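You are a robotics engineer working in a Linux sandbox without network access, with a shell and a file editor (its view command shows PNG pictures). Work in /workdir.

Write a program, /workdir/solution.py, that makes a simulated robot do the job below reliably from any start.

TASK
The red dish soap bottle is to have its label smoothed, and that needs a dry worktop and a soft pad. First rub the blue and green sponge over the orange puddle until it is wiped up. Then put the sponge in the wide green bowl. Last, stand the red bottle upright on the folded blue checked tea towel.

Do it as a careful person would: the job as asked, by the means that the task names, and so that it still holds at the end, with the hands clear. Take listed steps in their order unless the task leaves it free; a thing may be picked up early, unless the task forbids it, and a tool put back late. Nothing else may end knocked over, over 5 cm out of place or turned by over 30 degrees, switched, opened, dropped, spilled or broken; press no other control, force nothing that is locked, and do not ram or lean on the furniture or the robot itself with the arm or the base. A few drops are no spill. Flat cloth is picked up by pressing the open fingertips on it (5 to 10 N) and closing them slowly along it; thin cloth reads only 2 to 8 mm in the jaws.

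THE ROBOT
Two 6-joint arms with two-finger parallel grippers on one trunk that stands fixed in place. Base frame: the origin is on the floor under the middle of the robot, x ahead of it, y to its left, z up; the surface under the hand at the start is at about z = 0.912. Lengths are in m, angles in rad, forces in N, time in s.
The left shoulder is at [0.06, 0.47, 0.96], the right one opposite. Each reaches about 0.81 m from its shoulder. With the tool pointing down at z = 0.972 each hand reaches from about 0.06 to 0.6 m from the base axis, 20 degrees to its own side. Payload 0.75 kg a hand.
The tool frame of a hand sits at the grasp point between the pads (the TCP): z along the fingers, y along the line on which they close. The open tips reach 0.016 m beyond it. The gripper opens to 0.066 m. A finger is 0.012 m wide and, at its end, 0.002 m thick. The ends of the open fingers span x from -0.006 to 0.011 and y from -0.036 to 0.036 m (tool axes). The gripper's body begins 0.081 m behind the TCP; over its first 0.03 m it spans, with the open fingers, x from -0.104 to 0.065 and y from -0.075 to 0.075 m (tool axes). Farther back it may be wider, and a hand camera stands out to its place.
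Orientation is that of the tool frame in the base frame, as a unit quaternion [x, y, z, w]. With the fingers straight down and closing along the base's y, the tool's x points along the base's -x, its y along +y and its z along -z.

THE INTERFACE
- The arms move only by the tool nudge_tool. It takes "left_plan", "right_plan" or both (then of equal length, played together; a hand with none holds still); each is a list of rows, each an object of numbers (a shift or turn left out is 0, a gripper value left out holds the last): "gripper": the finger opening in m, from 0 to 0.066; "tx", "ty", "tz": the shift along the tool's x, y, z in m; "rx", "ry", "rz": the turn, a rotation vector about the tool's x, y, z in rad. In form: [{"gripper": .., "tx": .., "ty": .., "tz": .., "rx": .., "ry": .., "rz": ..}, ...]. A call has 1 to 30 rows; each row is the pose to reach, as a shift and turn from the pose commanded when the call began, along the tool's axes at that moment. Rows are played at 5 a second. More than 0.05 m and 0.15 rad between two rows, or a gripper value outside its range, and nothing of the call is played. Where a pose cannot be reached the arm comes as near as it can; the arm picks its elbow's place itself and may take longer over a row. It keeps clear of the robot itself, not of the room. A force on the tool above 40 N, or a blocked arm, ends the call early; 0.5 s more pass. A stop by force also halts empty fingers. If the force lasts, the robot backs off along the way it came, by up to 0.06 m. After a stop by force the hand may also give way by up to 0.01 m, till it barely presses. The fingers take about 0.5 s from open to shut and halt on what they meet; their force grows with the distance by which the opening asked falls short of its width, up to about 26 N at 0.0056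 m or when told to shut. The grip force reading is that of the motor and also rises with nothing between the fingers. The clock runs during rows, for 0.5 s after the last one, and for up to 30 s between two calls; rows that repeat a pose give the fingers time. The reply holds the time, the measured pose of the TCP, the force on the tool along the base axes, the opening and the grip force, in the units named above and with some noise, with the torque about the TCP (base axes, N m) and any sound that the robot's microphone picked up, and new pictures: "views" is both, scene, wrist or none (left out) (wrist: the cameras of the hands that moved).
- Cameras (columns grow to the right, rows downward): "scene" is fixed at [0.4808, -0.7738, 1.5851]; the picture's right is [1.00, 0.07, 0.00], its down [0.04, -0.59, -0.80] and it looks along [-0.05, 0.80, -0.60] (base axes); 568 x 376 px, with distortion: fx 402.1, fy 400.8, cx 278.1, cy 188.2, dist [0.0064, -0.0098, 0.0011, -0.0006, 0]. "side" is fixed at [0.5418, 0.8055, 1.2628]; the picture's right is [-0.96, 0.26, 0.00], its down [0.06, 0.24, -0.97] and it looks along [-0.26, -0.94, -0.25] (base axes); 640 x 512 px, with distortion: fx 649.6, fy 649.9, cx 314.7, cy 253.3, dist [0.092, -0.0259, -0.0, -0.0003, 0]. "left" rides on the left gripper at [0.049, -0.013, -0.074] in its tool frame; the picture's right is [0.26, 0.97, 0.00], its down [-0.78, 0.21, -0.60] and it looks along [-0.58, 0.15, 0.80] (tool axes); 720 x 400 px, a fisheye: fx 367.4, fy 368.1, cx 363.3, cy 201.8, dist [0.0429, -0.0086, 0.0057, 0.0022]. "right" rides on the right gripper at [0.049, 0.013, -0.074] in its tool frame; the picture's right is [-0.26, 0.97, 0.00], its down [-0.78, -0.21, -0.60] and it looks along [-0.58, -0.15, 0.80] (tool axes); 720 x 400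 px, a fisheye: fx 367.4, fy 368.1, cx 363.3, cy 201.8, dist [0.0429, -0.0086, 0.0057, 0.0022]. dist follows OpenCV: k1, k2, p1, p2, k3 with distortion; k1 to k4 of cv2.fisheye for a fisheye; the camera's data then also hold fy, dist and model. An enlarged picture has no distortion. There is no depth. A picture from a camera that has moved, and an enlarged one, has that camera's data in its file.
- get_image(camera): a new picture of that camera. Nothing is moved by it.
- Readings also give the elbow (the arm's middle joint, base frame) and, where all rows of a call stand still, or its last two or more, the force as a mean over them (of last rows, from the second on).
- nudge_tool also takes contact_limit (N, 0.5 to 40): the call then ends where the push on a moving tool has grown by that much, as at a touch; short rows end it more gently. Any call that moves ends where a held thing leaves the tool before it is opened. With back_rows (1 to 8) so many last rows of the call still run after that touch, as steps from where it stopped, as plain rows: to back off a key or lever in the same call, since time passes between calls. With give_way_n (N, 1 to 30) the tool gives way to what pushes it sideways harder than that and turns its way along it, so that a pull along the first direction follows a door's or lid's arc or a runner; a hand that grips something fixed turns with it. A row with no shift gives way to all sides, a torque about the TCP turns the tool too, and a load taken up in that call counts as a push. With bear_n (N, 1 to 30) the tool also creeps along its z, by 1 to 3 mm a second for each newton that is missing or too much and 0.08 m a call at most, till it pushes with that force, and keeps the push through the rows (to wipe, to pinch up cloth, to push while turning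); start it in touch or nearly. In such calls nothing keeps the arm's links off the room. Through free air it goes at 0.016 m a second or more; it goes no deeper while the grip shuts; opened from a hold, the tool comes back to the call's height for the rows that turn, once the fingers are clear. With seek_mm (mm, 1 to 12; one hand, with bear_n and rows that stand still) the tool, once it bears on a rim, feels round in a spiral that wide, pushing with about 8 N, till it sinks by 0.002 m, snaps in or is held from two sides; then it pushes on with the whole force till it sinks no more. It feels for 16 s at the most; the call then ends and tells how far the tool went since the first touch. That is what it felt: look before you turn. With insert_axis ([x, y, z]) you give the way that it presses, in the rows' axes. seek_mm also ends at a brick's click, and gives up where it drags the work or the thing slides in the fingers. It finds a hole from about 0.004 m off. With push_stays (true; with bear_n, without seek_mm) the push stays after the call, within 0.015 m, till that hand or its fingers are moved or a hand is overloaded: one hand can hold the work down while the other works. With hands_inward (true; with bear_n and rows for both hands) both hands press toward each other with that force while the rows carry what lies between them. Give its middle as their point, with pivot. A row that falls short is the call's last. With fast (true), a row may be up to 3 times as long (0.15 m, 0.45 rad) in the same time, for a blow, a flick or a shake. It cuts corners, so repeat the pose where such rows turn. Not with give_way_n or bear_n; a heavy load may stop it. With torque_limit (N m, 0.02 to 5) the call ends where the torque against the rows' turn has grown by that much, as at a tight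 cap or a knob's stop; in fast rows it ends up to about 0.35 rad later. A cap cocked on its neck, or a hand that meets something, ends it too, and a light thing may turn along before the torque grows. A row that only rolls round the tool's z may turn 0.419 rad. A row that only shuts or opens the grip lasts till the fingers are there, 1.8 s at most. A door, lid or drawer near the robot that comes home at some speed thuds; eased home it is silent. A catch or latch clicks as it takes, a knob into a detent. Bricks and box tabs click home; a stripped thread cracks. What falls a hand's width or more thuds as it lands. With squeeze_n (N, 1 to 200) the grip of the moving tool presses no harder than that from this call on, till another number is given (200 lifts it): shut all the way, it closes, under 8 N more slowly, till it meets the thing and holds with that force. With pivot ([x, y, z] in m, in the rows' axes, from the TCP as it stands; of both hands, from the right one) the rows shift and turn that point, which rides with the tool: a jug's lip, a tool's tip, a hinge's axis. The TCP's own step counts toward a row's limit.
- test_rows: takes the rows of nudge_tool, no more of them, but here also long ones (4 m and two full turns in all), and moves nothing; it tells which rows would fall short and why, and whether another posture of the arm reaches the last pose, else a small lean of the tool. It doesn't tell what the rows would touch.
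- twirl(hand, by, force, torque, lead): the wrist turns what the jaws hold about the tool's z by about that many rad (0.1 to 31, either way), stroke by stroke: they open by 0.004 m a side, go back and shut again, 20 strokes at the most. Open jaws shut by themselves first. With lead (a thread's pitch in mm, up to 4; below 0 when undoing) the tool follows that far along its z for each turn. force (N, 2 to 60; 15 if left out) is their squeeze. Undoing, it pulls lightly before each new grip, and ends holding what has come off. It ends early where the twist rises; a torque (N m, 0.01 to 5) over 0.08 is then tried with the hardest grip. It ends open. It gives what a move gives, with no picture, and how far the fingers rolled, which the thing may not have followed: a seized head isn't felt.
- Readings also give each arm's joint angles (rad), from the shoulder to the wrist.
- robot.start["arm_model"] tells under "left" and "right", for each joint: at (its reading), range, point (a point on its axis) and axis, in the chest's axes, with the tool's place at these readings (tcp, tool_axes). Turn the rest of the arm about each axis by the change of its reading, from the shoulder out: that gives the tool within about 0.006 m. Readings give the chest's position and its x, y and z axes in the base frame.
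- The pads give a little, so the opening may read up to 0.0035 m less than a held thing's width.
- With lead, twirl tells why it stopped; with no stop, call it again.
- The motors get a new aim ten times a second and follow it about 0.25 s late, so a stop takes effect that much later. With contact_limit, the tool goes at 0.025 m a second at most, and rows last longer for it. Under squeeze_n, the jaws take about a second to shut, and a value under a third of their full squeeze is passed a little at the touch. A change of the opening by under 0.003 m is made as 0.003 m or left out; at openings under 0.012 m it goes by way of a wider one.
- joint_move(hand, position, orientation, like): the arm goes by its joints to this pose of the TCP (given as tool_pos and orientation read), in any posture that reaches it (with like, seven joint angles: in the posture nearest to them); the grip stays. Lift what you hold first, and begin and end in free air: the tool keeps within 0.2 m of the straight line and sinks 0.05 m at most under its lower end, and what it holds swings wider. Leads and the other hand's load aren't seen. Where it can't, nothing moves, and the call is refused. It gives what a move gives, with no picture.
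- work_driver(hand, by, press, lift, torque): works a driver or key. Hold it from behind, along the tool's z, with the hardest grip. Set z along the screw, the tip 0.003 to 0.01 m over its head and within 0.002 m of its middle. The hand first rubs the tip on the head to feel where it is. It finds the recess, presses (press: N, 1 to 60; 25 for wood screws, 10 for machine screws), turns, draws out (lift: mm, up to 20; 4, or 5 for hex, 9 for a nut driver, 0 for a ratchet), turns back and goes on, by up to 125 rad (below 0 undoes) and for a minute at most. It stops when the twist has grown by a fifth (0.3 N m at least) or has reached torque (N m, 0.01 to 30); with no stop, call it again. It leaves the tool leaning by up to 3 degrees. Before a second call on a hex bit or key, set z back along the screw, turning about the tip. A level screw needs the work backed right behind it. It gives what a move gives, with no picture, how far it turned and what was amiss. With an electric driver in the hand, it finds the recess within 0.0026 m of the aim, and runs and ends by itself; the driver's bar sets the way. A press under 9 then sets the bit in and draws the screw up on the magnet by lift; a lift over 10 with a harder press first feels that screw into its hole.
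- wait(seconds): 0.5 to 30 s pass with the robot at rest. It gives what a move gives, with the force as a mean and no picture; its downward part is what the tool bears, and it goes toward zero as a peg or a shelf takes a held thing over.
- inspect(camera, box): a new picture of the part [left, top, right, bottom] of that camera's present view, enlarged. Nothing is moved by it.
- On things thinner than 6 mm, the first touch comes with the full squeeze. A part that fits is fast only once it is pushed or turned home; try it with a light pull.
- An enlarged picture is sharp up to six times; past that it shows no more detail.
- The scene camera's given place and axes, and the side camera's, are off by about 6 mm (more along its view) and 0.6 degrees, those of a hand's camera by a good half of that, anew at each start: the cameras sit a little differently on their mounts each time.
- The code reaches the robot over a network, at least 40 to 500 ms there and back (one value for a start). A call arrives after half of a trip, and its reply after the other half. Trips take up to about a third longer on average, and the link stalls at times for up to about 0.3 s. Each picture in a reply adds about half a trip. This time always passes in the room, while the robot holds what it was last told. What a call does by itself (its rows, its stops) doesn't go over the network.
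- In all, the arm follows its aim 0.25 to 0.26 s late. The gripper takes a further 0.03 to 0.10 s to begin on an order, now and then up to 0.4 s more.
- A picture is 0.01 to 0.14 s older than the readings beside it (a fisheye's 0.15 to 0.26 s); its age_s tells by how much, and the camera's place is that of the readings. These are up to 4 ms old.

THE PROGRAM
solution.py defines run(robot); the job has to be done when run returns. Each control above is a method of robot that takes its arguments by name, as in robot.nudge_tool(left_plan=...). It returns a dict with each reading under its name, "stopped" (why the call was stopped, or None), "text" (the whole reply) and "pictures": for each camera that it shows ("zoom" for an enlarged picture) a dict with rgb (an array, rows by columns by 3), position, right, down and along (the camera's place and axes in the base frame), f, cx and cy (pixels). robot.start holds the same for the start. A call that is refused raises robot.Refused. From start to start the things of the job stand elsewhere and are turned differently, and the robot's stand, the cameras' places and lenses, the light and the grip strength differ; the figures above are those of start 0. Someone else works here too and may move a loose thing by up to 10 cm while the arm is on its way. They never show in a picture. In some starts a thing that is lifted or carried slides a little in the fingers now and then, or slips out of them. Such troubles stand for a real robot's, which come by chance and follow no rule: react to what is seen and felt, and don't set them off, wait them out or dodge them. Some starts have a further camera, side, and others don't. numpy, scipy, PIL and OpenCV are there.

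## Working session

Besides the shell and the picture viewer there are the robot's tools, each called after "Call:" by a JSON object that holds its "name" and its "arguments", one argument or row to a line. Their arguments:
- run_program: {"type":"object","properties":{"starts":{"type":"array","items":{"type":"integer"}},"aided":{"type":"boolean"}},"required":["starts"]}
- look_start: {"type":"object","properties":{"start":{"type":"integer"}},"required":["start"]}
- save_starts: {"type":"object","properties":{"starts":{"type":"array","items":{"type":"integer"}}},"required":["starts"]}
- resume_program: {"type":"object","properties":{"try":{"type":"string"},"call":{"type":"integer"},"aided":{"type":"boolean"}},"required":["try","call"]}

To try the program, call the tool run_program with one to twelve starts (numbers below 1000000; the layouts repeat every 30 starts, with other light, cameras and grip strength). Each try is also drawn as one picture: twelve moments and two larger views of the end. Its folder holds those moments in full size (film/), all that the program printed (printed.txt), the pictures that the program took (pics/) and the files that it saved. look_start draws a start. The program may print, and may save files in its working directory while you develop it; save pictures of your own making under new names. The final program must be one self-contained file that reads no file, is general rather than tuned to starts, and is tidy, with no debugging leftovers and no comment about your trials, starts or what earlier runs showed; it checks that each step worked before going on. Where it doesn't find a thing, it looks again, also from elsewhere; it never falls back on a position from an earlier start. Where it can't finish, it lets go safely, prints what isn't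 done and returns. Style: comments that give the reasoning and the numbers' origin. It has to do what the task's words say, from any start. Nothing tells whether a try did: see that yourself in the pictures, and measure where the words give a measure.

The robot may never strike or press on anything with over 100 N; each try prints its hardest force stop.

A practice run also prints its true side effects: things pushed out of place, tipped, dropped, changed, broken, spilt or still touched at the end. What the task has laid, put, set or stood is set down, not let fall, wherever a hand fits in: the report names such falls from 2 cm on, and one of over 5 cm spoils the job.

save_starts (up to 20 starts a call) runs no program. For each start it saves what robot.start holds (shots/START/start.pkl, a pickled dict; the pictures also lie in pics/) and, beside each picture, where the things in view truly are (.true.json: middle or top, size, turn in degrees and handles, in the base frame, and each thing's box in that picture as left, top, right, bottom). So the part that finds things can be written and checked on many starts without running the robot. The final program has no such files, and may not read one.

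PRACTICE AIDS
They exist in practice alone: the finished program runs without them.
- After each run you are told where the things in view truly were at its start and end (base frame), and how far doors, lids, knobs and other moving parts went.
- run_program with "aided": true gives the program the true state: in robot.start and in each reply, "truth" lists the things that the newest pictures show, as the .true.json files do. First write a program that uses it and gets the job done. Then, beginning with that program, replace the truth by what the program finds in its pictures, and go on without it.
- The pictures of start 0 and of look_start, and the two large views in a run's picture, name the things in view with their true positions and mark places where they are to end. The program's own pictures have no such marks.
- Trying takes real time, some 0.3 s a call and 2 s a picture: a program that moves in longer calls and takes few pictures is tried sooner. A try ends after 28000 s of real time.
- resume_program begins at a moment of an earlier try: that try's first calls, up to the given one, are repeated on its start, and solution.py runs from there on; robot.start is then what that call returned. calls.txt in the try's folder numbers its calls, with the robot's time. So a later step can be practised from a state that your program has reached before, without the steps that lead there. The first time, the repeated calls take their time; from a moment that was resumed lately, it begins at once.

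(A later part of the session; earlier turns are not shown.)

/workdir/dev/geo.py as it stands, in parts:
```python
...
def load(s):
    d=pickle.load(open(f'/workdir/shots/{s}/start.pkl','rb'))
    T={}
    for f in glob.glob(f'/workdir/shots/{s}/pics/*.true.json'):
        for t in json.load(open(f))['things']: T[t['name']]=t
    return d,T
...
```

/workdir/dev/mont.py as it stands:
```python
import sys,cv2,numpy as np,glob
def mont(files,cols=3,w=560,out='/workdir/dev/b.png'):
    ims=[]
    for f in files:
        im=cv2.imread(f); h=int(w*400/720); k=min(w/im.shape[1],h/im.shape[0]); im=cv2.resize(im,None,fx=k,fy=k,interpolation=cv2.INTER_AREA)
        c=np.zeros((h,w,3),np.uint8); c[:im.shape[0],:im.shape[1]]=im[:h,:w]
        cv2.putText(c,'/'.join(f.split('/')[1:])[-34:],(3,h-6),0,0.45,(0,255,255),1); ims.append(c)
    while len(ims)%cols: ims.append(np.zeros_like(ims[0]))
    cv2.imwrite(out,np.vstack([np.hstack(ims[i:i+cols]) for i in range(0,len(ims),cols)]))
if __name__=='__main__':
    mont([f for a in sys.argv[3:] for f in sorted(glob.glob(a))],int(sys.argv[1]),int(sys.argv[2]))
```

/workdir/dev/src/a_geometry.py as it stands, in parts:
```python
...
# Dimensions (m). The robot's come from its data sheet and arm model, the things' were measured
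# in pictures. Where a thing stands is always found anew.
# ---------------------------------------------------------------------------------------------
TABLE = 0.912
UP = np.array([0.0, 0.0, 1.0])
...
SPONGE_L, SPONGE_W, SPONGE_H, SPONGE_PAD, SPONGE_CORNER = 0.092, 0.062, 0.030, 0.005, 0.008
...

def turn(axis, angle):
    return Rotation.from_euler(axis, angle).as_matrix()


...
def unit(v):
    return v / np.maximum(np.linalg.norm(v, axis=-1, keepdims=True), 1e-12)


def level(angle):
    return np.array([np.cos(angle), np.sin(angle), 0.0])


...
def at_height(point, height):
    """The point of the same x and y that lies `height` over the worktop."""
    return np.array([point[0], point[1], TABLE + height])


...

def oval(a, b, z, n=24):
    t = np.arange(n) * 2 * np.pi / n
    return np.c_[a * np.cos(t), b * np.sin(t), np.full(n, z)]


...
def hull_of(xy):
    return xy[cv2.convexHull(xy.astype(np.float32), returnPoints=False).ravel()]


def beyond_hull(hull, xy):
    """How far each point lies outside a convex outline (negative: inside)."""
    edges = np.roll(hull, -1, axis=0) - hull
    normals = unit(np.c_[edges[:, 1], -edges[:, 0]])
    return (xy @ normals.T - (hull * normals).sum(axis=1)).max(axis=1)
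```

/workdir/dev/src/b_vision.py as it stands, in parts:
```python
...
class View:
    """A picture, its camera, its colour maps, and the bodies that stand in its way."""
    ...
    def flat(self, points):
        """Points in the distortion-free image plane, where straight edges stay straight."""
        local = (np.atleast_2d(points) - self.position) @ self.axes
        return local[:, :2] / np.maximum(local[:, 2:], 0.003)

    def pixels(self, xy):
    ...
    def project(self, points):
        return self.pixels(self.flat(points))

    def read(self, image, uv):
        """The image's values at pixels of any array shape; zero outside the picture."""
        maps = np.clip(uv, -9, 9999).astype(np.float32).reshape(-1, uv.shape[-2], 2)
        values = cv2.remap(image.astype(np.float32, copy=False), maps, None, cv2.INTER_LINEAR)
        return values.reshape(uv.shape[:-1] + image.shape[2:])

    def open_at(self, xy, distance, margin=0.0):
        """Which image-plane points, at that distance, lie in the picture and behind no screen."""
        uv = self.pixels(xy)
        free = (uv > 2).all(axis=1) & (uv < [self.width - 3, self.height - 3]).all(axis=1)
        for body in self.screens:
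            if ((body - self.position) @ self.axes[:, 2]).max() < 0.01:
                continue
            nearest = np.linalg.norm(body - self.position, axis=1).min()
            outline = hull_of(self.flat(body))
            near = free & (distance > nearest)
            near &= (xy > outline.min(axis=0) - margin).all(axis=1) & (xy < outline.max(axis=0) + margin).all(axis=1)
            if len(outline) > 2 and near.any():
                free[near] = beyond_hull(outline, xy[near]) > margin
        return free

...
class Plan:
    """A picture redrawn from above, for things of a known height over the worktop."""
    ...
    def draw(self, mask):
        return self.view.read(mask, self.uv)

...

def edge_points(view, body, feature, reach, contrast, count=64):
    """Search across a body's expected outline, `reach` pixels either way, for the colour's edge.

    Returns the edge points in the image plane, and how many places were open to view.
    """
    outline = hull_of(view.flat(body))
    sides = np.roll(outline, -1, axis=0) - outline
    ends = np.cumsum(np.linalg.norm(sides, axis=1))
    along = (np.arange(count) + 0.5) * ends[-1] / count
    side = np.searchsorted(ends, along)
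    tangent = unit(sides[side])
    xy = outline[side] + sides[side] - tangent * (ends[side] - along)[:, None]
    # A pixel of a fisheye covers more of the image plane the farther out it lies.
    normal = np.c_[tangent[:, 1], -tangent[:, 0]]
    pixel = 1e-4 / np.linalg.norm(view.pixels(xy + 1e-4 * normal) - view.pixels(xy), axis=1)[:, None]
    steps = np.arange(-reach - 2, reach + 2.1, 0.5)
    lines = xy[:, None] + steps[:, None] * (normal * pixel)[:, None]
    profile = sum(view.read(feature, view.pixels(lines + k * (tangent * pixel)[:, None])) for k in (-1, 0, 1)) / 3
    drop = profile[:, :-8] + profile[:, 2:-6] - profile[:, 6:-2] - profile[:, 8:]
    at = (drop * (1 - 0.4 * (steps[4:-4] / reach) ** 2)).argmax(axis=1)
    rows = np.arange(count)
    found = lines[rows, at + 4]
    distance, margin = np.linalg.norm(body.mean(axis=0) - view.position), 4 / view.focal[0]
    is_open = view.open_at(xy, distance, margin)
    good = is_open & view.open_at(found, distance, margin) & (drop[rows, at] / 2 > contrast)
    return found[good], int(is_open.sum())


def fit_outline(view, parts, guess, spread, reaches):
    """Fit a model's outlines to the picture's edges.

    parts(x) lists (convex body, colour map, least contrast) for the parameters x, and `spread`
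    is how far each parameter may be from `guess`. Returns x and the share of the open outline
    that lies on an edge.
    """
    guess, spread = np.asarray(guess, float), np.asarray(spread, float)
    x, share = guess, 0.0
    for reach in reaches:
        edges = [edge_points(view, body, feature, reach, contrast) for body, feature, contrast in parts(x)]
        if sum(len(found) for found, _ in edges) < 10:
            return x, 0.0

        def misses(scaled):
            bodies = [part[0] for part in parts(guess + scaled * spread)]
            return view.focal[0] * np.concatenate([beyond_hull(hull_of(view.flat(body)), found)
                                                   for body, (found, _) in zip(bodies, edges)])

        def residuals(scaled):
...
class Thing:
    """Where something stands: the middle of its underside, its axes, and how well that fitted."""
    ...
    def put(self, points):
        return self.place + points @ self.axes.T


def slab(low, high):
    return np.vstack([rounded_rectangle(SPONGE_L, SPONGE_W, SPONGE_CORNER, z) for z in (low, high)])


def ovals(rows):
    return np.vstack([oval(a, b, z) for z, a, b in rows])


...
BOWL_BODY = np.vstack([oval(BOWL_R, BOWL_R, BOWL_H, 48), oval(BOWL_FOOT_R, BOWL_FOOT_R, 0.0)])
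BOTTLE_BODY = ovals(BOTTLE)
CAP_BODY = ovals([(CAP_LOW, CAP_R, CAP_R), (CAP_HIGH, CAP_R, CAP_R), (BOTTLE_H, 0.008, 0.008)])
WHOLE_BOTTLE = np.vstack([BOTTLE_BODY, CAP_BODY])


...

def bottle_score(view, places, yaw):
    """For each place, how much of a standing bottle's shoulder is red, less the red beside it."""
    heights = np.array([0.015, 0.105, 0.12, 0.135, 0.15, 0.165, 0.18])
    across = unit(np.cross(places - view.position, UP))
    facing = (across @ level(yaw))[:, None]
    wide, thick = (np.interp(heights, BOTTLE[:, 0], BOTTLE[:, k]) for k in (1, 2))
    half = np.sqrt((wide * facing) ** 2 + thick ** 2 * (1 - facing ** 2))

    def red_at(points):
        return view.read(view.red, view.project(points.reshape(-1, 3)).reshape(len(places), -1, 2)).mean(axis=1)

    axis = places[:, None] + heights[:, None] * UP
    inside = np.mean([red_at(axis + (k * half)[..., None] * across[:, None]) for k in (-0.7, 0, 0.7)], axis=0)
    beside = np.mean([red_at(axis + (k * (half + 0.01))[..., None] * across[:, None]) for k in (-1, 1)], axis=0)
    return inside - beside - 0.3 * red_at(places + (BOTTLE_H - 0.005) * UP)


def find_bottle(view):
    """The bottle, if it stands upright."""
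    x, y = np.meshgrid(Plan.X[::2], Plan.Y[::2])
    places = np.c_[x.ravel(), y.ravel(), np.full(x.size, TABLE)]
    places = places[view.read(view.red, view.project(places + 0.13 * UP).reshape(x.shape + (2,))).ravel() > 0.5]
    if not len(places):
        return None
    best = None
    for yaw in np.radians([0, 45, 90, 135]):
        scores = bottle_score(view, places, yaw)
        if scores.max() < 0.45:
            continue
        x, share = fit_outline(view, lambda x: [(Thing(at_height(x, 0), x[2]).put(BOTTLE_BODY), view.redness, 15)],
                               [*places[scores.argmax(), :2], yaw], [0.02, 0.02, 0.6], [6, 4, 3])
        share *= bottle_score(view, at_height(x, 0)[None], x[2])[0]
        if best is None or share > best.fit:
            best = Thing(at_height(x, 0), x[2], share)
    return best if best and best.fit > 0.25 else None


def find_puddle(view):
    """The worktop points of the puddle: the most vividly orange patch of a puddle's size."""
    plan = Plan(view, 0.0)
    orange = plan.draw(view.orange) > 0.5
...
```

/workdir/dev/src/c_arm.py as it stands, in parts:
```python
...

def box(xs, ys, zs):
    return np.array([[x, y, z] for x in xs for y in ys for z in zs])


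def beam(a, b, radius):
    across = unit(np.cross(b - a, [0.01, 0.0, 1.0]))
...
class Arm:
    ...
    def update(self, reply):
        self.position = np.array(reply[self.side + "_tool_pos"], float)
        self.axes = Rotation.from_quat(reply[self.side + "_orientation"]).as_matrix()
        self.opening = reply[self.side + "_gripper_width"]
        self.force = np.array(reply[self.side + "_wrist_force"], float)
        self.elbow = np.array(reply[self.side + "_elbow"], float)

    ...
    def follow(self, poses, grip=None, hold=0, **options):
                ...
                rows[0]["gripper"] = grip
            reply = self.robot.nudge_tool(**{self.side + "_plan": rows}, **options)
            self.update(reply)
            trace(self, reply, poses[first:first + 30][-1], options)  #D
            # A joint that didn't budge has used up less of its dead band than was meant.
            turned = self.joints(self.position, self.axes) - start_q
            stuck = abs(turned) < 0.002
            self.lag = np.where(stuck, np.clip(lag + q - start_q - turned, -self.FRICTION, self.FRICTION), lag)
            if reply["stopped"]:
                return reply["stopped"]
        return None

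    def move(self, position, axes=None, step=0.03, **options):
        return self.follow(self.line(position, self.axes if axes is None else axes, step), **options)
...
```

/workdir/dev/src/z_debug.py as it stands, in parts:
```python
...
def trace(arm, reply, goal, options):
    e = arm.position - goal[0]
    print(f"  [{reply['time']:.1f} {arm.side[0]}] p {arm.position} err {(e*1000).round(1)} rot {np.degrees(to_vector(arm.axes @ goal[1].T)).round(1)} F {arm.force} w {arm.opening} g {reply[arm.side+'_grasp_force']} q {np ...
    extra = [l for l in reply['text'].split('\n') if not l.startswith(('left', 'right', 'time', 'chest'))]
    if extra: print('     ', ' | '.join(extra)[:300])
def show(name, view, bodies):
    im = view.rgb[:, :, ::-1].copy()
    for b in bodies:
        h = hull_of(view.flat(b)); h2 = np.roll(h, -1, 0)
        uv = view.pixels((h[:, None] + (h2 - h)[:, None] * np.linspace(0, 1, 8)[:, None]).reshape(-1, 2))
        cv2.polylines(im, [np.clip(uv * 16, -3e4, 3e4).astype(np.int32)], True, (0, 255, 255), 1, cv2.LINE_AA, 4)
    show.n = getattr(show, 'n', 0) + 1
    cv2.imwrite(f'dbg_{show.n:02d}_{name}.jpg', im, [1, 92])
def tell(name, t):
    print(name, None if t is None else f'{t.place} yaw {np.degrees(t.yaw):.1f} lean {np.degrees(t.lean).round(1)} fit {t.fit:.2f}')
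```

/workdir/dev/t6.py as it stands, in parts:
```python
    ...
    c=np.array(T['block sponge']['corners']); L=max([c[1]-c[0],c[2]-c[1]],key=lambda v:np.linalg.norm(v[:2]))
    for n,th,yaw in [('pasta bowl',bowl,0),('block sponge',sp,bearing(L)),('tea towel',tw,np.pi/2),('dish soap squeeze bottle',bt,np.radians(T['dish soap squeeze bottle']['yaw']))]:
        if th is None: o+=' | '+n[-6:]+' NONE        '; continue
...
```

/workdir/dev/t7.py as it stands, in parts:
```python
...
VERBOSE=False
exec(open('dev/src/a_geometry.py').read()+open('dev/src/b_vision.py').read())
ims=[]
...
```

```bash
cd /workdir && head -22 runs/005_start0/printed.txt | cut -c1-260; python3 dev/mont.py 2 720 'runs/005_start0/dbg_*' 'runs/005_start0/pics/0[2-4]*_left.png'; ls runs/005_start0/pics | grep png | tr '\n' ' '
```

```text
[ 0.0532  0.0155 -0.0776] [ 0.0453 -0.0159 -0.0721]
{'name': 'dish soap squeeze bottle', 'centre': [0.483, 0.019, 1.024], 'size': [0.078, 0.05, 0.225], 'yaw': -1.0, 'tilt': 0, 'foot_top_z': [0.912, 1.137]}
  [3.2 r] p [ 0.2647 -0.2963  1.1315] err [-1.8 -0.2 -0.5] rot [ 0.   0.4 -0.1] F [7.5 7.7 9.6] w 0.0659 g 0.1 q [ 0.7  -0.43  1.78  0.    1.56  0.  ]  
  [6.9 l] p [0.3452 0.1665 1.1603] err [-1.   1.6 -3.7] rot [0.4 0.6 0.5] F [  7.2 -10.4   7.5] w 0.0659 g 0.0 q [ 0.82 -0.36  1.91 -0.01  0.6   0.02]  
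  [9.8 l] p [0.4012 0.1072 1.1498] err [0.3 0.7 5.8] rot [-0.1 -0.3 -0.1] F [-7.9 10.4 -4.4] w 0.0659 g 0.0 q [ 0.82 -0.1   1.71  0.    0.52 -0.01]  
  [12.2 l] p [0.4341 0.0685 1.1303] err [-1.  -1.6 -1.2] rot [-0.1  0.1 -0.6] F [-9.9 10.9 -4.3] w 0.0659 g 0.1 q [ 0.82  0.07  1.56  0.02  0.5  -0.02]  
  [14.5 l] p [0.4598 0.043  1.125 ] err [ 0.7 -1.5  2.2] rot [-0.3 -0.4 -0. ] F [-10.8  11.1  -5.6] w 0.0659 g 0.1 q [ 0.82  0.19  1.43 -0.    0.5   0.  ]  
  [16.8 l] p [0.4823 0.0189 1.1132] err [-0.7 -0.1 -0.8] rot [-0.1 -0.3 -0.1] F [-11.8  13.9  -6.4] w 0.0659 g 0.0 q [ 0.82  0.31  1.29 -0.    0.52  0.  ]  
   TRUE {'centre': [0.483, 0.019, 1.024], 'size': [0.078, 0.05, 0.225], 'yaw': -1.0, 'tilt': 0, 'foot_top_z': [0.912, 1.137]}
  [20.1 l] p [0.4834 0.0183 1.1133] err [ 1.1 -0.6  0.1] rot [0.2 0.2 0.1] F [-5.8  6.6  0.9] w 0.0298 g 26.1 q [ 0.82  0.32  1.28 -0.    0.54  0.  ]  
   TRUE {'centre': [0.482, 0.017, 1.025], 'size': [0.078, 0.05, 0.225], 'yaw': -1.0, 'tilt': 1, 'foot_top_z': [0.912, 1.138]}
  [23.1 l] p [0.4818 0.0194 1.125 ] err [-1.2  0.4 -9. ] rot [0.9 0.9 0. ] F [ -7.3   8.2 -13.9] w 0.0298 g 26.5 q [ 0.82  0.32  1.23 -0.    0.61  0.  ]  
   TRUE {'centre': [0.48, 0.019, 1.037], 'size': [0.078, 0.05, 0.225], 'yaw': -1.0, 'tilt': 1, 'foot_top_z': [0.924, 1.15]}
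  [25.9 l] p [0.4829 0.0188 1.1309] err [-0.1 -0.2 -3.1] rot [0.4 0.4 0.1] F [ -7.3   7.2 -11.5] w 0.0298 g 26.2 q [0.82 0.32 1.21 0.   0.61 0.  ]  
   TRUE {'centre': [0.482, 0.017, 1.043], 'size': [0.078, 0.05, 0.225], 'yaw': -1.0, 'tilt': 1, 'foot_top_z': [0.93, 1.156]}
  [29.6 l] p [0.4529 0.1344 1.1217] err [  2.4  -0.1 -12.3] rot [ 0.3  1.  -0.1] F [ 14.  -14.4  -0.4] w 0.0298 g 26.0 q [ 0.7  -0.03  1.7   0.02  0.48 -0.02]  
   TRUE {'centre': [0.452, 0.133, 1.033], 'size': [0.078, 0.05, 0.225], 'yaw': 5.0, 'tilt': 1, 'foot_top_z': [0.92, 1.146]}
  [33.2 l] p [0.4172 0.252  1.1362] err [-0.8  2.   2.2] rot [-1.1 -0.3 -0. ] F [12.9 -8.8 -1. ] w 0.0298 g 25.6 q [ 0.54 -0.37  2.01  0.03  0.47 -0.02]  
   TRUE {'centre': [0.419, 0.249, 1.047], 'size': [0.078, 0.05, 0.225], 'yaw': 14.0, 'tilt': 3, 'foot_top_z': [0.932, 1.161]}
  [36.5 l] p [0.4162 0.2521 1.134 ] err [-1.   0.1  1.8] rot [-0.2 -0.4  0.1] F [ 1.6 -0.3 -1.4] w 0.0298 g 26.0 q [ 0.55 -0.37  2.01 -0.    0.48  0.  ]  
  [38.6 l] p [0.4155 0.253  1.1323] err [-0.7  0.9  2.3] rot [ 0.1 -0.1  0.2] F [-1.  -0.5 -1.7] w 0.0298 g 25.8 q [ 0.55 -0.37  2.02 -0.01  0.48  0.  ]  
   TRUE {'centre': [0.418, 0.251, 1.042], 'size': [0.078, 0.05, 0.225], 'yaw': 14.0, 'tilt': 2, 'foot_top_z': [0.928, 1.157]}
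000_left.png 000_right.png 000_scene.png 000_side.png 004_left.png 006_left.png 009_left.png 011_left.png 013_left.png 014_side.png 017_left.png 018_side.png 021_left.png 022_side.png 024_side.png 027_side.png 029_left.png 030_side.png 034_side.png 038_side.png 041_side.png 046_side.png 047_left.png 049_left.png 050_side.png 
```

View /workdir/dev/b.png

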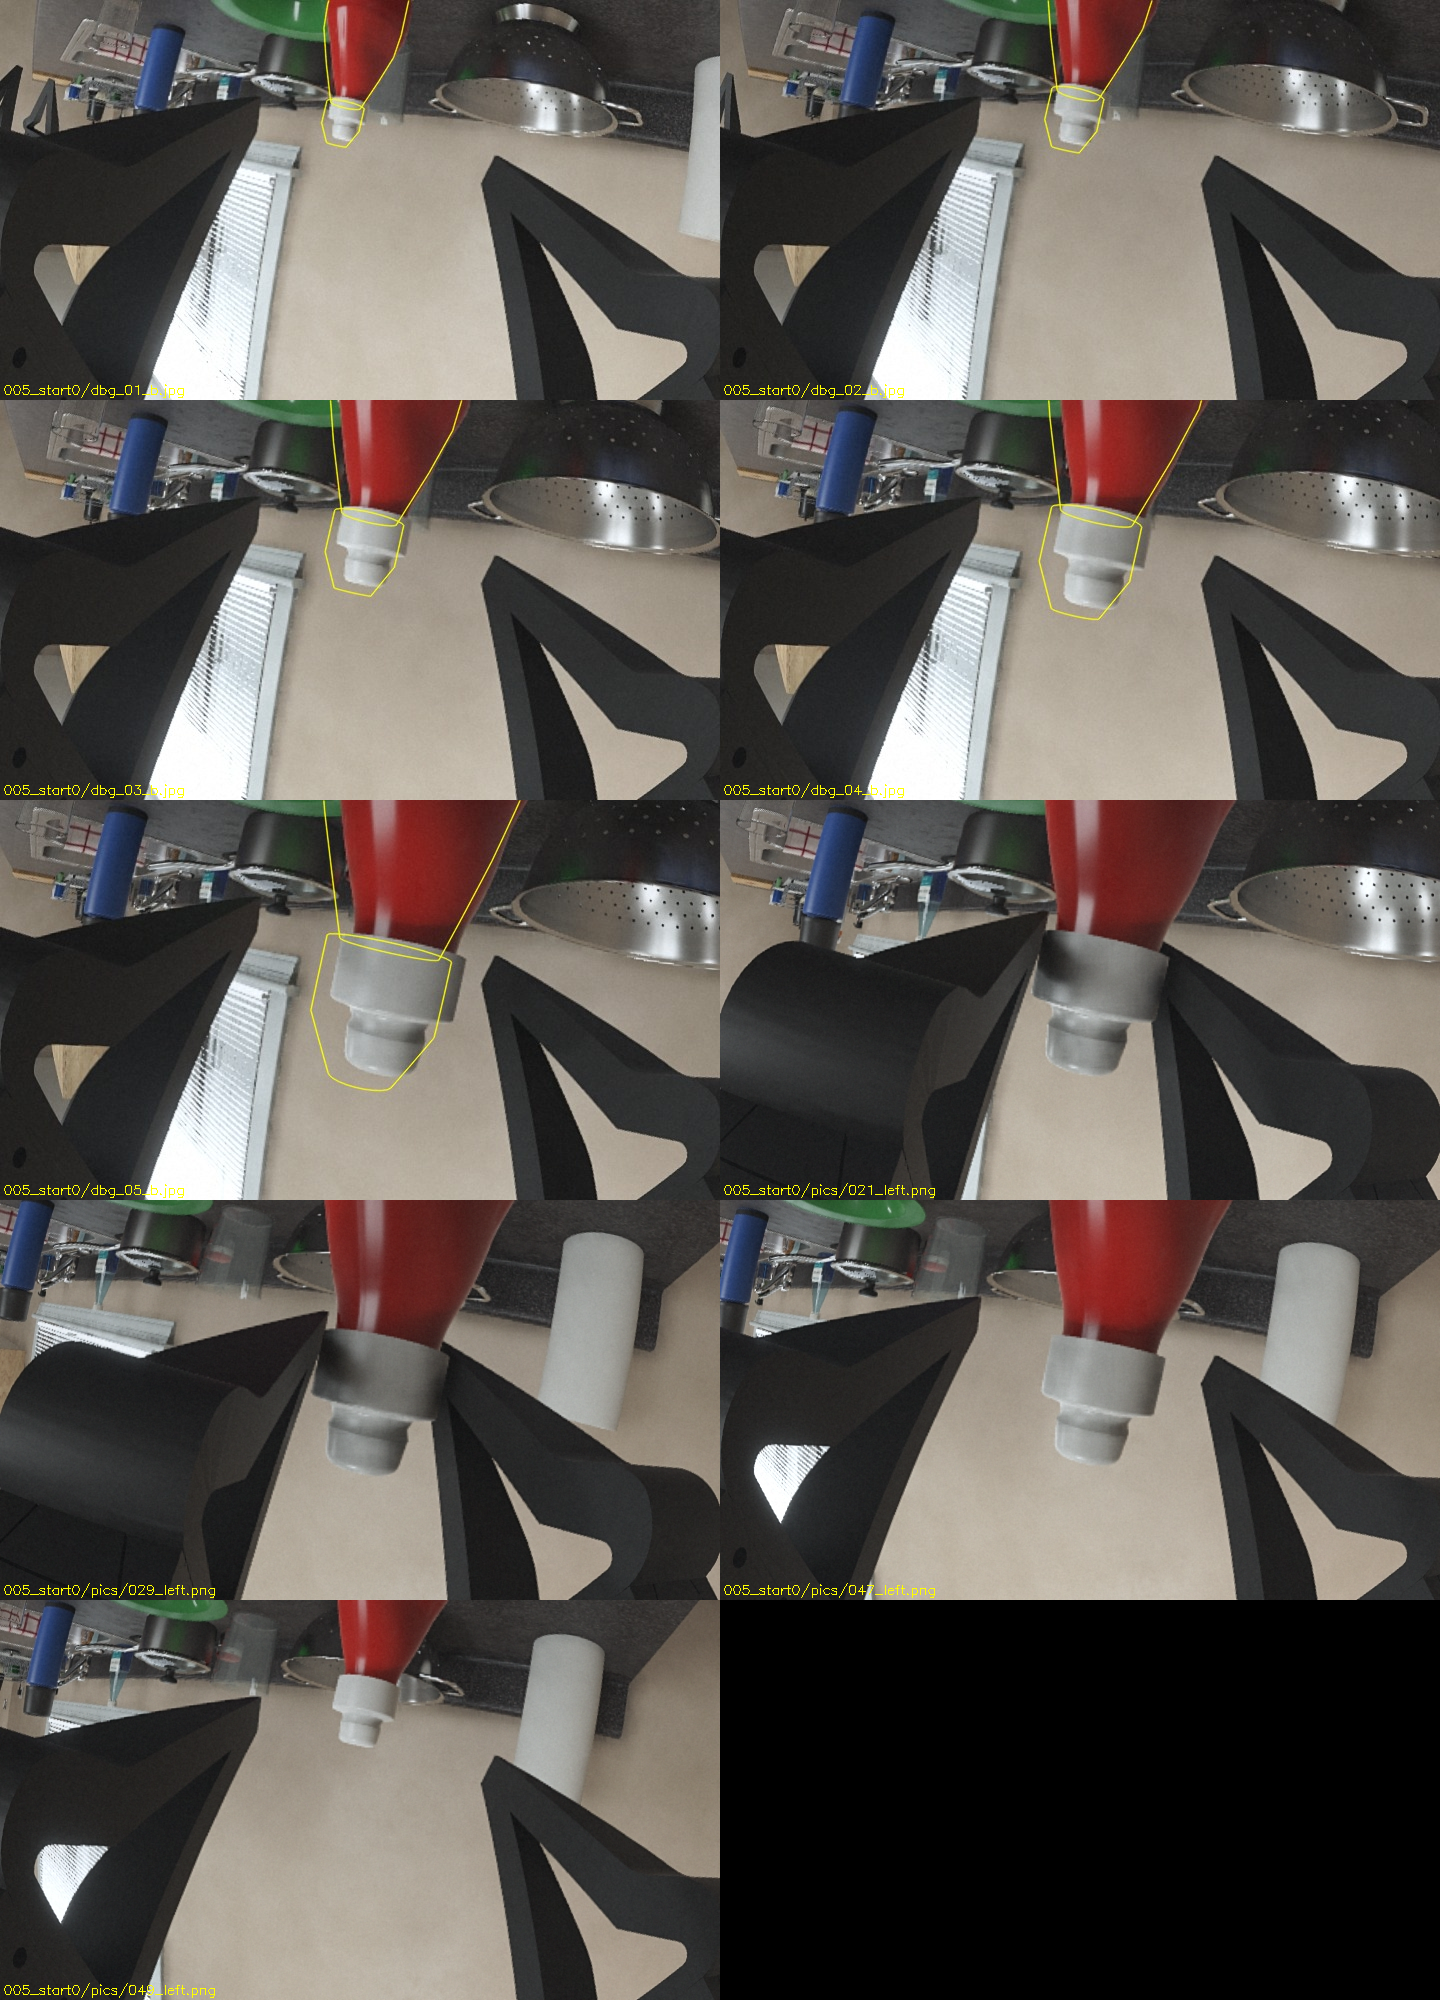

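```bash
cd /workdir && cat > dev/t9.py <<'E'
import sys; sys.path.insert(0,'dev')
from geo import load
VERBOSE=False
exec(open('dev/src/a_geometry.py').read()+open('dev/src/b_vision.py').read())
np.set_printoptions(precision=4,suppress=True,linewidth=200)
zs=np.arange(-0.03,0.26,0.0005); us=np.arange(-0.07,0.07,0.0005); ims=[]; W=[]; F=[]
for s in range(40):
    d,T=load(s); v=View(d['pictures']['side']); t=T['dish soap squeeze bottle']; c=at_height(t['centre'],0)
    ac=unit(np.cross(c-v.position,UP)); P=c+zs[:,None,None]*UP+us[None,:,None]*ac
    uv=v.project(P.reshape(-1,3)).reshape(len(zs),len(us),2)
    im=v.read(v.rgb,uv); red=v.read(v.redness,uv)
    f=abs(ac@level(np.radians(t['yaw']))); dist=np.linalg.norm(c+0.15*UP-v.position); el=np.degrees(np.arcsin((v.position[2]-TABLE-.19)/dist))
    im=np.ascontiguousarray(im[::-1,:,::-1].astype(np.uint8)); cv2.putText(im,f'{s} f{f:.2f} e{el:.0f}',(2,20),0,0.6,(0,255,255),2); ims.append((f,el,im))
    print(s,round(f,2),round(dist,2),round(el),round(T['tea towel']['top_z']-TABLE,3),end=' | ')
ims=[i for i in ims if i[1]<22]; ims.sort(key=lambda x:x[0]); ims=[ims[int(k)] for k in np.linspace(0,len(ims)-1,6)]
cv2.imwrite('dev/b.png',np.hstack([i[2] for i in ims]))
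E
python3 dev/t9.py
```

```text
0 1.0 0.81 11 0.016 | 1 0.12 0.87 18 0.016 | 2 0.58 1.31 14 0.016 | 3 0.89 0.93 10 0.016 | 4 0.77 1.0 8 0.016 | 5 0.38 0.79 23 0.016 | 6 0.98 0.77 16 0.016 | 7 0.99 0.83 18 0.016 | 8 0.99 0.86 22 0.016 | 9 0.99 1.33 21 0.016 | 10 0.93 0.9 11 0.016 | 11 0.98 0.87 12 0.016 | 12 0.9 0.93 14 0.016 | 13 0.96 0.87 20 0.016 | 14 0.29 0.89 10 0.016 | 15 0.82 1.3 10 0.016 | 16 0.78 1.01 11 0.016 | 17 0.2 0.92 18 0.016 | 18 0.85 0.87 15 0.016 | 19 0.47 0.97 12 0.016 | 20 0.97 1.28 9 0.016 | 21 0.82 0.81 10 0.016 | 22 0.34 0.9 22 0.016 | 23 0.89 0.95 9 0.016 | 24 0.22 0.81 22 0.016 | 25 0.88 0.84 12 0.016 | 26 0.64 0.96 18 0.016 | 27 0.96 0.94 17 0.016 | 28 0.82 0.87 20 0.016 | 29 1.0 0.9 11 0.016 | 30 1.0 0.83 14 0.016 | 31 0.34 0.83 20 0.016 | 32 0.95 1.39 14 0.016 | 33 0.98 0.83 26 0.016 | 34 0.21 0.89 13 0.016 | 35 0.81 0.9 19 0.016 | 36 1.0 0.96 18 0.016 | 37 0.97 1.02 20 0.016 | 38 0.92 0.91 8 0.016 | 39 1.0 1.0 8 0.016 | 
```

View /workdir/dev/b.png

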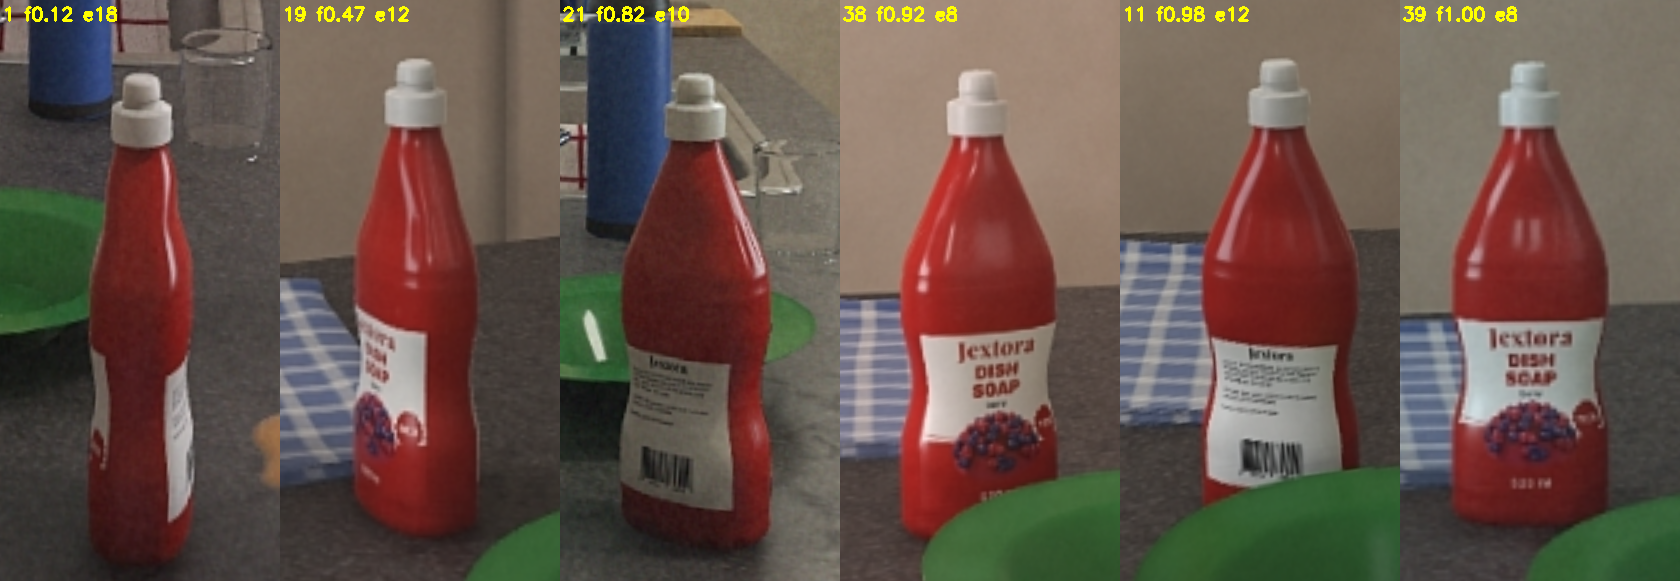

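```bash
cd /workdir && cat > dev/t10.py <<'E'
import sys; sys.path.insert(0,'dev')
from geo import load
VERBOSE=False
exec(open('dev/src/a_geometry.py').read()+open('dev/src/b_vision.py').read())
np.set_printoptions(precision=4,suppress=True,linewidth=200)
zs=np.arange(0.09,0.22,0.0005); us=np.arange(-0.07,0.07,0.0005); W=[]; F=[]
Z=np.array([0.11,0.12,0.13,0.14,0.15,0.16,0.17,0.18,0.185])
for s in range(40):
    d,T=load(s); v=View(d['pictures']['side']); t=T['dish soap squeeze bottle']; c=at_height(t['centre'],0)
    ac=unit(np.cross(c-v.position,UP)); P=c+zs[:,None,None]*UP+us[None,:,None]*ac
    red=v.read(v.redness/(v.light+10),v.project(P.reshape(-1,3)).reshape(len(zs),len(us),2))
    f=abs(ac@level(np.radians(t['yaw']))); dist=np.linalg.norm(c+0.15*UP-v.position); el=np.arcsin((v.position[2]-TABLE-.19)/dist)
    if dist>1.05 or el>0.33: continue
    m=red>0.55; w=np.array([(us[r].max()-us[r].min()+.0005)/2 if r.any() else 0 for r in m])
    mid=int(np.mean(np.nonzero(m[170])[0])); top=zs[np.nonzero(m[:,mid-4:mid+5].any(1))[0].max()]+0.015*np.tan(el)
    W.append(np.interp(Z+top-0.193,zs,w)); F.append(f)
W=np.array(W); F=np.array(F); print(len(F))
for i,z in enumerate(Z):
    for p in (2,):
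        r=least_squares(lambda x:((x[0]*F)**p+(x[1]*np.sqrt(1-F**2))**p)**(1/p)-W[:,i],[.03,.02],loss='soft_l1',f_scale=.0005); print(z,r.x,np.abs(r.fun).mean().round(4))
E
python3 dev/t10.py
```

```text
25
0.11 [0.0391 0.025 ] 0.0008
0.12 [0.039  0.0246] 0.0008
0.13 [0.0373 0.0236] 0.0012
0.14 [0.0336 0.0217] 0.0012
0.15 [0.0293 0.019 ] 0.0011
0.16 [0.0249 0.0173] 0.0011
0.17 [0.0202 0.0168] 0.0009
0.18 [-0.0154  0.0148] 0.0016
0.185 [-0.0131  0.0131] 0.0008
```

```bash
cd /workdir && python3 - <<'E'
import re
p='dev/src/a_geometry.py'; s=open(p).read()
a=s.index('SPONGE_L,'); b=s.index('def turn')
s=s[:a]+'''SPONGE_L, SPONGE_W, SPONGE_H, SPONGE_PAD, SPONGE_CORNER = 0.0935, 0.063, 0.029, 0.0045, 0.008
BOWL_R, BOWL_H, BOWL_FOOT_R, BOWL_FLOOR = 0.114, 0.045, 0.05, 0.008
# The towel lies 3 mm thick, but its fold stands higher.
TOWEL_L, TOWEL_W, TOWEL_H, TOWEL_FOLD = 0.325, 0.23, 0.003, 0.016
# The red part of the bottle as ovals: height, half width, half thickness.
BOTTLE = np.array([[0.004, 0.038, 0.024], [0.105, 0.039, 0.025], [0.120, 0.039, 0.0247], [0.130, 0.0373, 0.0236],
                   [0.150, 0.0293, 0.0198], [0.186, 0.0127, 0.0127], [0.193, 0.012, 0.012]])
CAP_R, CAP_LOW, CAP_HIGH, BOTTLE_H = 0.015, 0.193, 0.211, 0.225


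'''+s[b:]
open(p,'w').write(s)

p='dev/src/b_vision.py'; s=open(p).read()
s=s.replace('''def edge_points(view, body, feature, reach, contrast, count=64):
    """Search across a body's expected outline, `reach` pixels either way, for the colour's edge.

    Returns the edge points in the image plane, and how many places were open to view.
    """''','''def edge_points(view, body, feature, contrast, reach, alike, count=64):
    """Search across a body's expected outline, `reach` pixels either way, for the colour's edge.

    There is no edge where the outline runs within one of the bodies `alike` in colour. Returns
    the edge points in the image plane, and how many places were open to view.
    """''')
s=s.replace('''    is_open = view.open_at(xy, distance, margin)
''','''    is_open = view.open_at(xy, distance, margin)
    for other in alike:
        is_open &= beyond_hull(hull_of(view.flat(other)), xy) > 0
''')
s=s.replace('''        edges = [edge_points(view, body, feature, reach, contrast) for body, feature, contrast in parts(x)]
''','''        model = parts(x)
        edges = [edge_points(view, *part, reach, [p[0] for p in model if p is not part and p[1] is part[1]])
                 for part in model]
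''')
s=s.replace('''BOTTLE_BODY = ovals(BOTTLE)
CAP_BODY = ovals([(CAP_LOW, CAP_R, CAP_R), (CAP_HIGH, CAP_R, CAP_R), (BOTTLE_H, 0.008, 0.008)])
WHOLE_BOTTLE = np.vstack([BOTTLE_BODY, CAP_BODY])
''','''# Belly, shoulder and neck overlap, as each has to be convex.
BOTTLE_PARTS = [ovals(BOTTLE[:3]), ovals(BOTTLE[1:6]), ovals([BOTTLE[6] - [0.015, 0, 0], BOTTLE[6]])]
BOTTLE_BODY = ovals([*BOTTLE, (CAP_HIGH, CAP_R, CAP_R), (BOTTLE_H, 0.009, 0.009)])
''')
a=s.index('def bottle_score')
s=s[:a]+'''def bottle_score(view, places, yaw):
    """For each place, how much of a standing bottle is red, less the red beside and above it."""
    # The label, between the first two heights, is white.
    heights = np.array([0.015, 0.105, 0.12, 0.135, 0.15, 0.162, 0.174, 0.186])
    across = unit(np.cross(places - view.position, UP))
    facing = (across @ level(yaw))[:, None]
    wide, thick = (np.interp(heights, BOTTLE[:, 0], BOTTLE[:, k]) for k in (1, 2))
    half = np.sqrt((wide * facing) ** 2 + thick ** 2 * (1 - facing ** 2))
    axis = places[:, None] + heights[:, None] * UP
    # A hand's camera has only the bottle's top in its picture.
    shown = view.framed(view.project(axis.reshape(-1, 3))).reshape(len(places), -1)

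    def red_at(offsets):
        points = axis + offsets[..., None] * across[:, None]
        red = view.read(view.red, view.project(points.reshape(-1, 3)).reshape(len(places), -1, 2))
        return (red * shown).sum(axis=1) / np.maximum(shown.sum(axis=1), 3)

    inside = np.mean([red_at(k * half) for k in (-0.75, 0, 0.75)], axis=0)
    beside = np.mean([red_at(k * (half + 0.008)) for k in (-1, 1)], axis=0)
    return inside - beside - 0.3 * view.read(view.red, view.project(places + (CAP_HIGH + 0.005) * UP)[:, None])[:, 0]


def bottle_parts(view, bottle):
    return [(bottle.put(part), view.redness, 15) for part in BOTTLE_PARTS]


def find_bottle(view, heights=(0.0,)):
    """The bottle, if it stands upright with its foot at about one of these heights."""
    places = box(Plan.X[::2], Plan.Y[::2], TABLE + np.array(heights))
    places = places[view.read(view.red, view.project(places + 0.17 * UP).reshape(len(Plan.X[::2]), -1, 2)).ravel() > 0.5]
    places = places[np.linalg.norm(places + CAP_LOW * UP - view.position, axis=1) > 0.06][:30000]
    if not len(places):
        return None
    best, reach = None, 14 if view.fisheye else 6
    for yaw in np.radians([0, 45, 90, 135]):
        scores = bottle_score(view, places, yaw)
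        if scores.max() < 0.45:
            continue
        x, share = fit_outline(view, lambda x: bottle_parts(view, Thing(x[:3], x[3])), [*places[scores.argmax()], yaw],
                               [0.02, 0.02, np.ptp(heights) / 3 + 1e-4, 0.6], [reach, reach * 2 // 3, 3])
        share *= bottle_score(view, x[None, :3], x[3])[0]
        if best is None or share > best.fit:
            best = Thing(x[:3], x[3], share)
    return best if best and best.fit > 0.25 else None


def refine_bottle(view, bottle):
    """The bottle's whole pose from a hand's camera; it is fitted by the cap, which is to be held."""
    def posed(x, fit=1.0):
        return Thing(x[:3] - Thing(np.zeros(3), x[3], lean=x[4:]).put(CAP_LOW * UP), x[3], fit, x[4:])

    return posed(*fit_outline(view, lambda x: bottle_parts(view, posed(x))[1:],
                              [*bottle.put(CAP_LOW * UP), bottle.yaw, *bottle.lean],
                              [0.008] * 3 + [0.4, 0.04, 0.04], (24, 14, 8, 4, 3)))


def find_puddle(view):
    """The worktop points of the puddle: the most vividly orange patch of a puddle's size."""
    plan = Plan(view, 0.0)
    # Red and green blur to orange along the bottle's edge; an opening takes such seams away.
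    orange = cv2.morphologyEx(((plan.draw(view.orange) > 0.5) & plan.seen).astype(np.uint8),
                              cv2.MORPH_OPEN, np.ones((4, 4), np.uint8), anchor=(-1, -1))
    vivid = plan.draw(view.redness / (view.light + 10))
    count, labels = cv2.connectedComponents(orange)
    # The puddle's vividness is 0.3 and more, that of wood up to 0.2, of a dried stain 0.12.
    best, most = None, 0.22
    for label in range(1, count):
        patch = labels == label
        if 0.0008 < patch.sum() * Plan.CELL ** 2 < 0.008 and np.percentile(vivid[patch], 70) > most:
            best, most = patch, np.percentile(vivid[patch], 70)
    if best is None:
        return None
    # The fit is the share of its border that is in view: where that is hidden, it may go on.
    border = (cv2.dilate(best.astype(np.uint8), np.ones((5, 5), np.uint8)) > 0) & ~best
    puddle = Thing(plan.points[best.ravel()].mean(axis=0), fit=float(plan.seen[border].mean()))
    puddle.points = plan.points[best.ravel()]
    return puddle
'''
s=s.replace("np.ones((4, 4), np.uint8), anchor=(-1, -1))","np.ones((3, 3), np.uint8))")
s=s.replace('''    def open_at(self, xy, distance, margin=0.0):
        """Which image-plane points, at that distance, lie in the picture and behind no screen."""
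        uv = self.pixels(xy)
        free = (uv > 2).all(axis=1) & (uv < [self.width - 3, self.height - 3]).all(axis=1)
''','''    def framed(self, uv):
        return (uv > 2).all(axis=1) & (uv < [self.width - 3, self.height - 3]).all(axis=1)

    def open_at(self, xy, distance, margin=0.0):
        """Which image-plane points, at that distance, lie in the picture and behind no screen."""
        free = self.framed(self.pixels(xy))
''')
s=s.replace("for body in self.screens:","for body in self.screens:")
open(p,'w').write(s)

p='dev/src/c_arm.py'; s=open(p).read()
box='''def box(xs, ys, zs):
    return np.array([[x, y, z] for x in xs for y in ys for z in zs])


'''
s=s.replace(box,'')
s=s.replace('''            if reply["stopped"]:
                return reply["stopped"]
''','''            if reply["stopped"]:
                # A stop makes the measured pose the commanded one.
                self.lag = np.zeros(3)
                return reply["stopped"]
''')
s=s.replace('''        self.force = np.array(reply[self.side + "_wrist_force"], float)
''','''        self.squeeze = reply[self.side + "_grasp_force"]
''')
open(p,'w').write(s)
s=open('dev/src/a_geometry.py').read()
s=s.replace('def oval(','''def box(xs, ys, zs):
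    return np.stack(np.meshgrid(xs, ys, zs, indexing="ij"), axis=-1).reshape(-1, 3).astype(float)


def oval(''')
open('dev/src/a_geometry.py','w').write(s)
s=open('dev/src/z_debug.py').read()
s=s.replace("F {arm.force}","F {reply[arm.side+'_wrist_force']}").replace("{options or ''}","{ {k: v for k, v in options.items() if k != 'insert_axis'} or ''}")
s=s.replace("    extra = [l for l in reply['text'].split('\\n') if not l.startswith(('left', 'right', 'time', 'chest'))]","    extra = [l for l in reply['text'].split('\\n') if not l.startswith(('left', 'right', 'time', 'chest', 'stopped'))]")
open('dev/src/z_debug.py','w').write(s)
E
cat > dev/t11.py <<'E'
import sys,json,pickle,time; sys.path.insert(0,'dev')
exec(''.join(open(f'dev/src/{n}.py').read() for n in ('a_geometry','b_vision','c_arm','z_debug')))
def pic(f):
    p=json.load(open(f+'.json')); p['rgb']=cv2.imread(f+'.png')[:,:,::-1].copy(); return p
import os; os.chdir('/workdir/dev'); R='/workdir/runs/005_start0/'
b=None
for n,k in zip(('004','006','009','011','013'),(0.2,0.12,0.07,0.035,0.0)):
    P=np.load(R+f'pose_{k}.npy'); v=View(pic(R+f'pics/{n}_left'),(P[:,0],P[:,1:]))
    t0=time.time(); c=find_bottle(v,np.linspace(-.02,.02,5)); tell(f'coarse {time.time()-t0:.1f}',c)
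    t0=time.time(); b=refine_bottle(v,b or c); tell(f'{k} {time.time()-t0:.1f}',b); print('   cap',b.put(CAP_LOW*UP)); show('b',v,[b.put(p) for p in BOTTLE_PARTS])
E
rm -f dev/dbg_*; python3 dev/t11.py; python3 dev/mont.py 3 560 'dev/dbg_*'
```

```text
coarse 0.1 [0.4144 0.0867 0.9203] yaw 92.7 lean [0. 0.] fit 0.80
0.2 0.0 [0.4265 0.0721 0.9203] yaw 97.4 lean [-1.   0.1] fit 0.89
   cap [0.427  0.0754 1.1133]
coarse 0.1 [0.4538 0.0488 0.9137] yaw 91.8 lean [0. 0.] fit 0.96
0.12 0.0 [0.4446 0.0557 0.9169] yaw 98.8 lean [-1.  -0.6] fit 0.83
   cap [0.4427 0.059  1.1099]
coarse 0.1 [0.463  0.0389 0.9108] yaw 4.4 lean [0. 0.] fit 0.93
0.07 0.0 [0.4584 0.037  0.9117] yaw 99.0 lean [-1.8  0.1] fit 0.83
   cap [0.4587 0.0431 1.1046]
coarse 0.1 [0.4684 0.0336 0.9099] yaw 5.9 lean [0. 0.] fit 0.54
0.035 0.0 [0.4627 0.0273 0.9105] yaw 99.0 lean [-2.5  1.3] fit 0.78
   cap [0.4671 0.0357 1.1032]
coarse 0.2 [0.4864 0.0181 0.9078] yaw 84.9 lean [0. 0.] fit 0.60
0.0 0.0 [0.4624 0.0172 0.9105] yaw 108.9 lean [-3.7  3.7] fit 0.74
   cap [0.4749 0.0295 1.1027]
```

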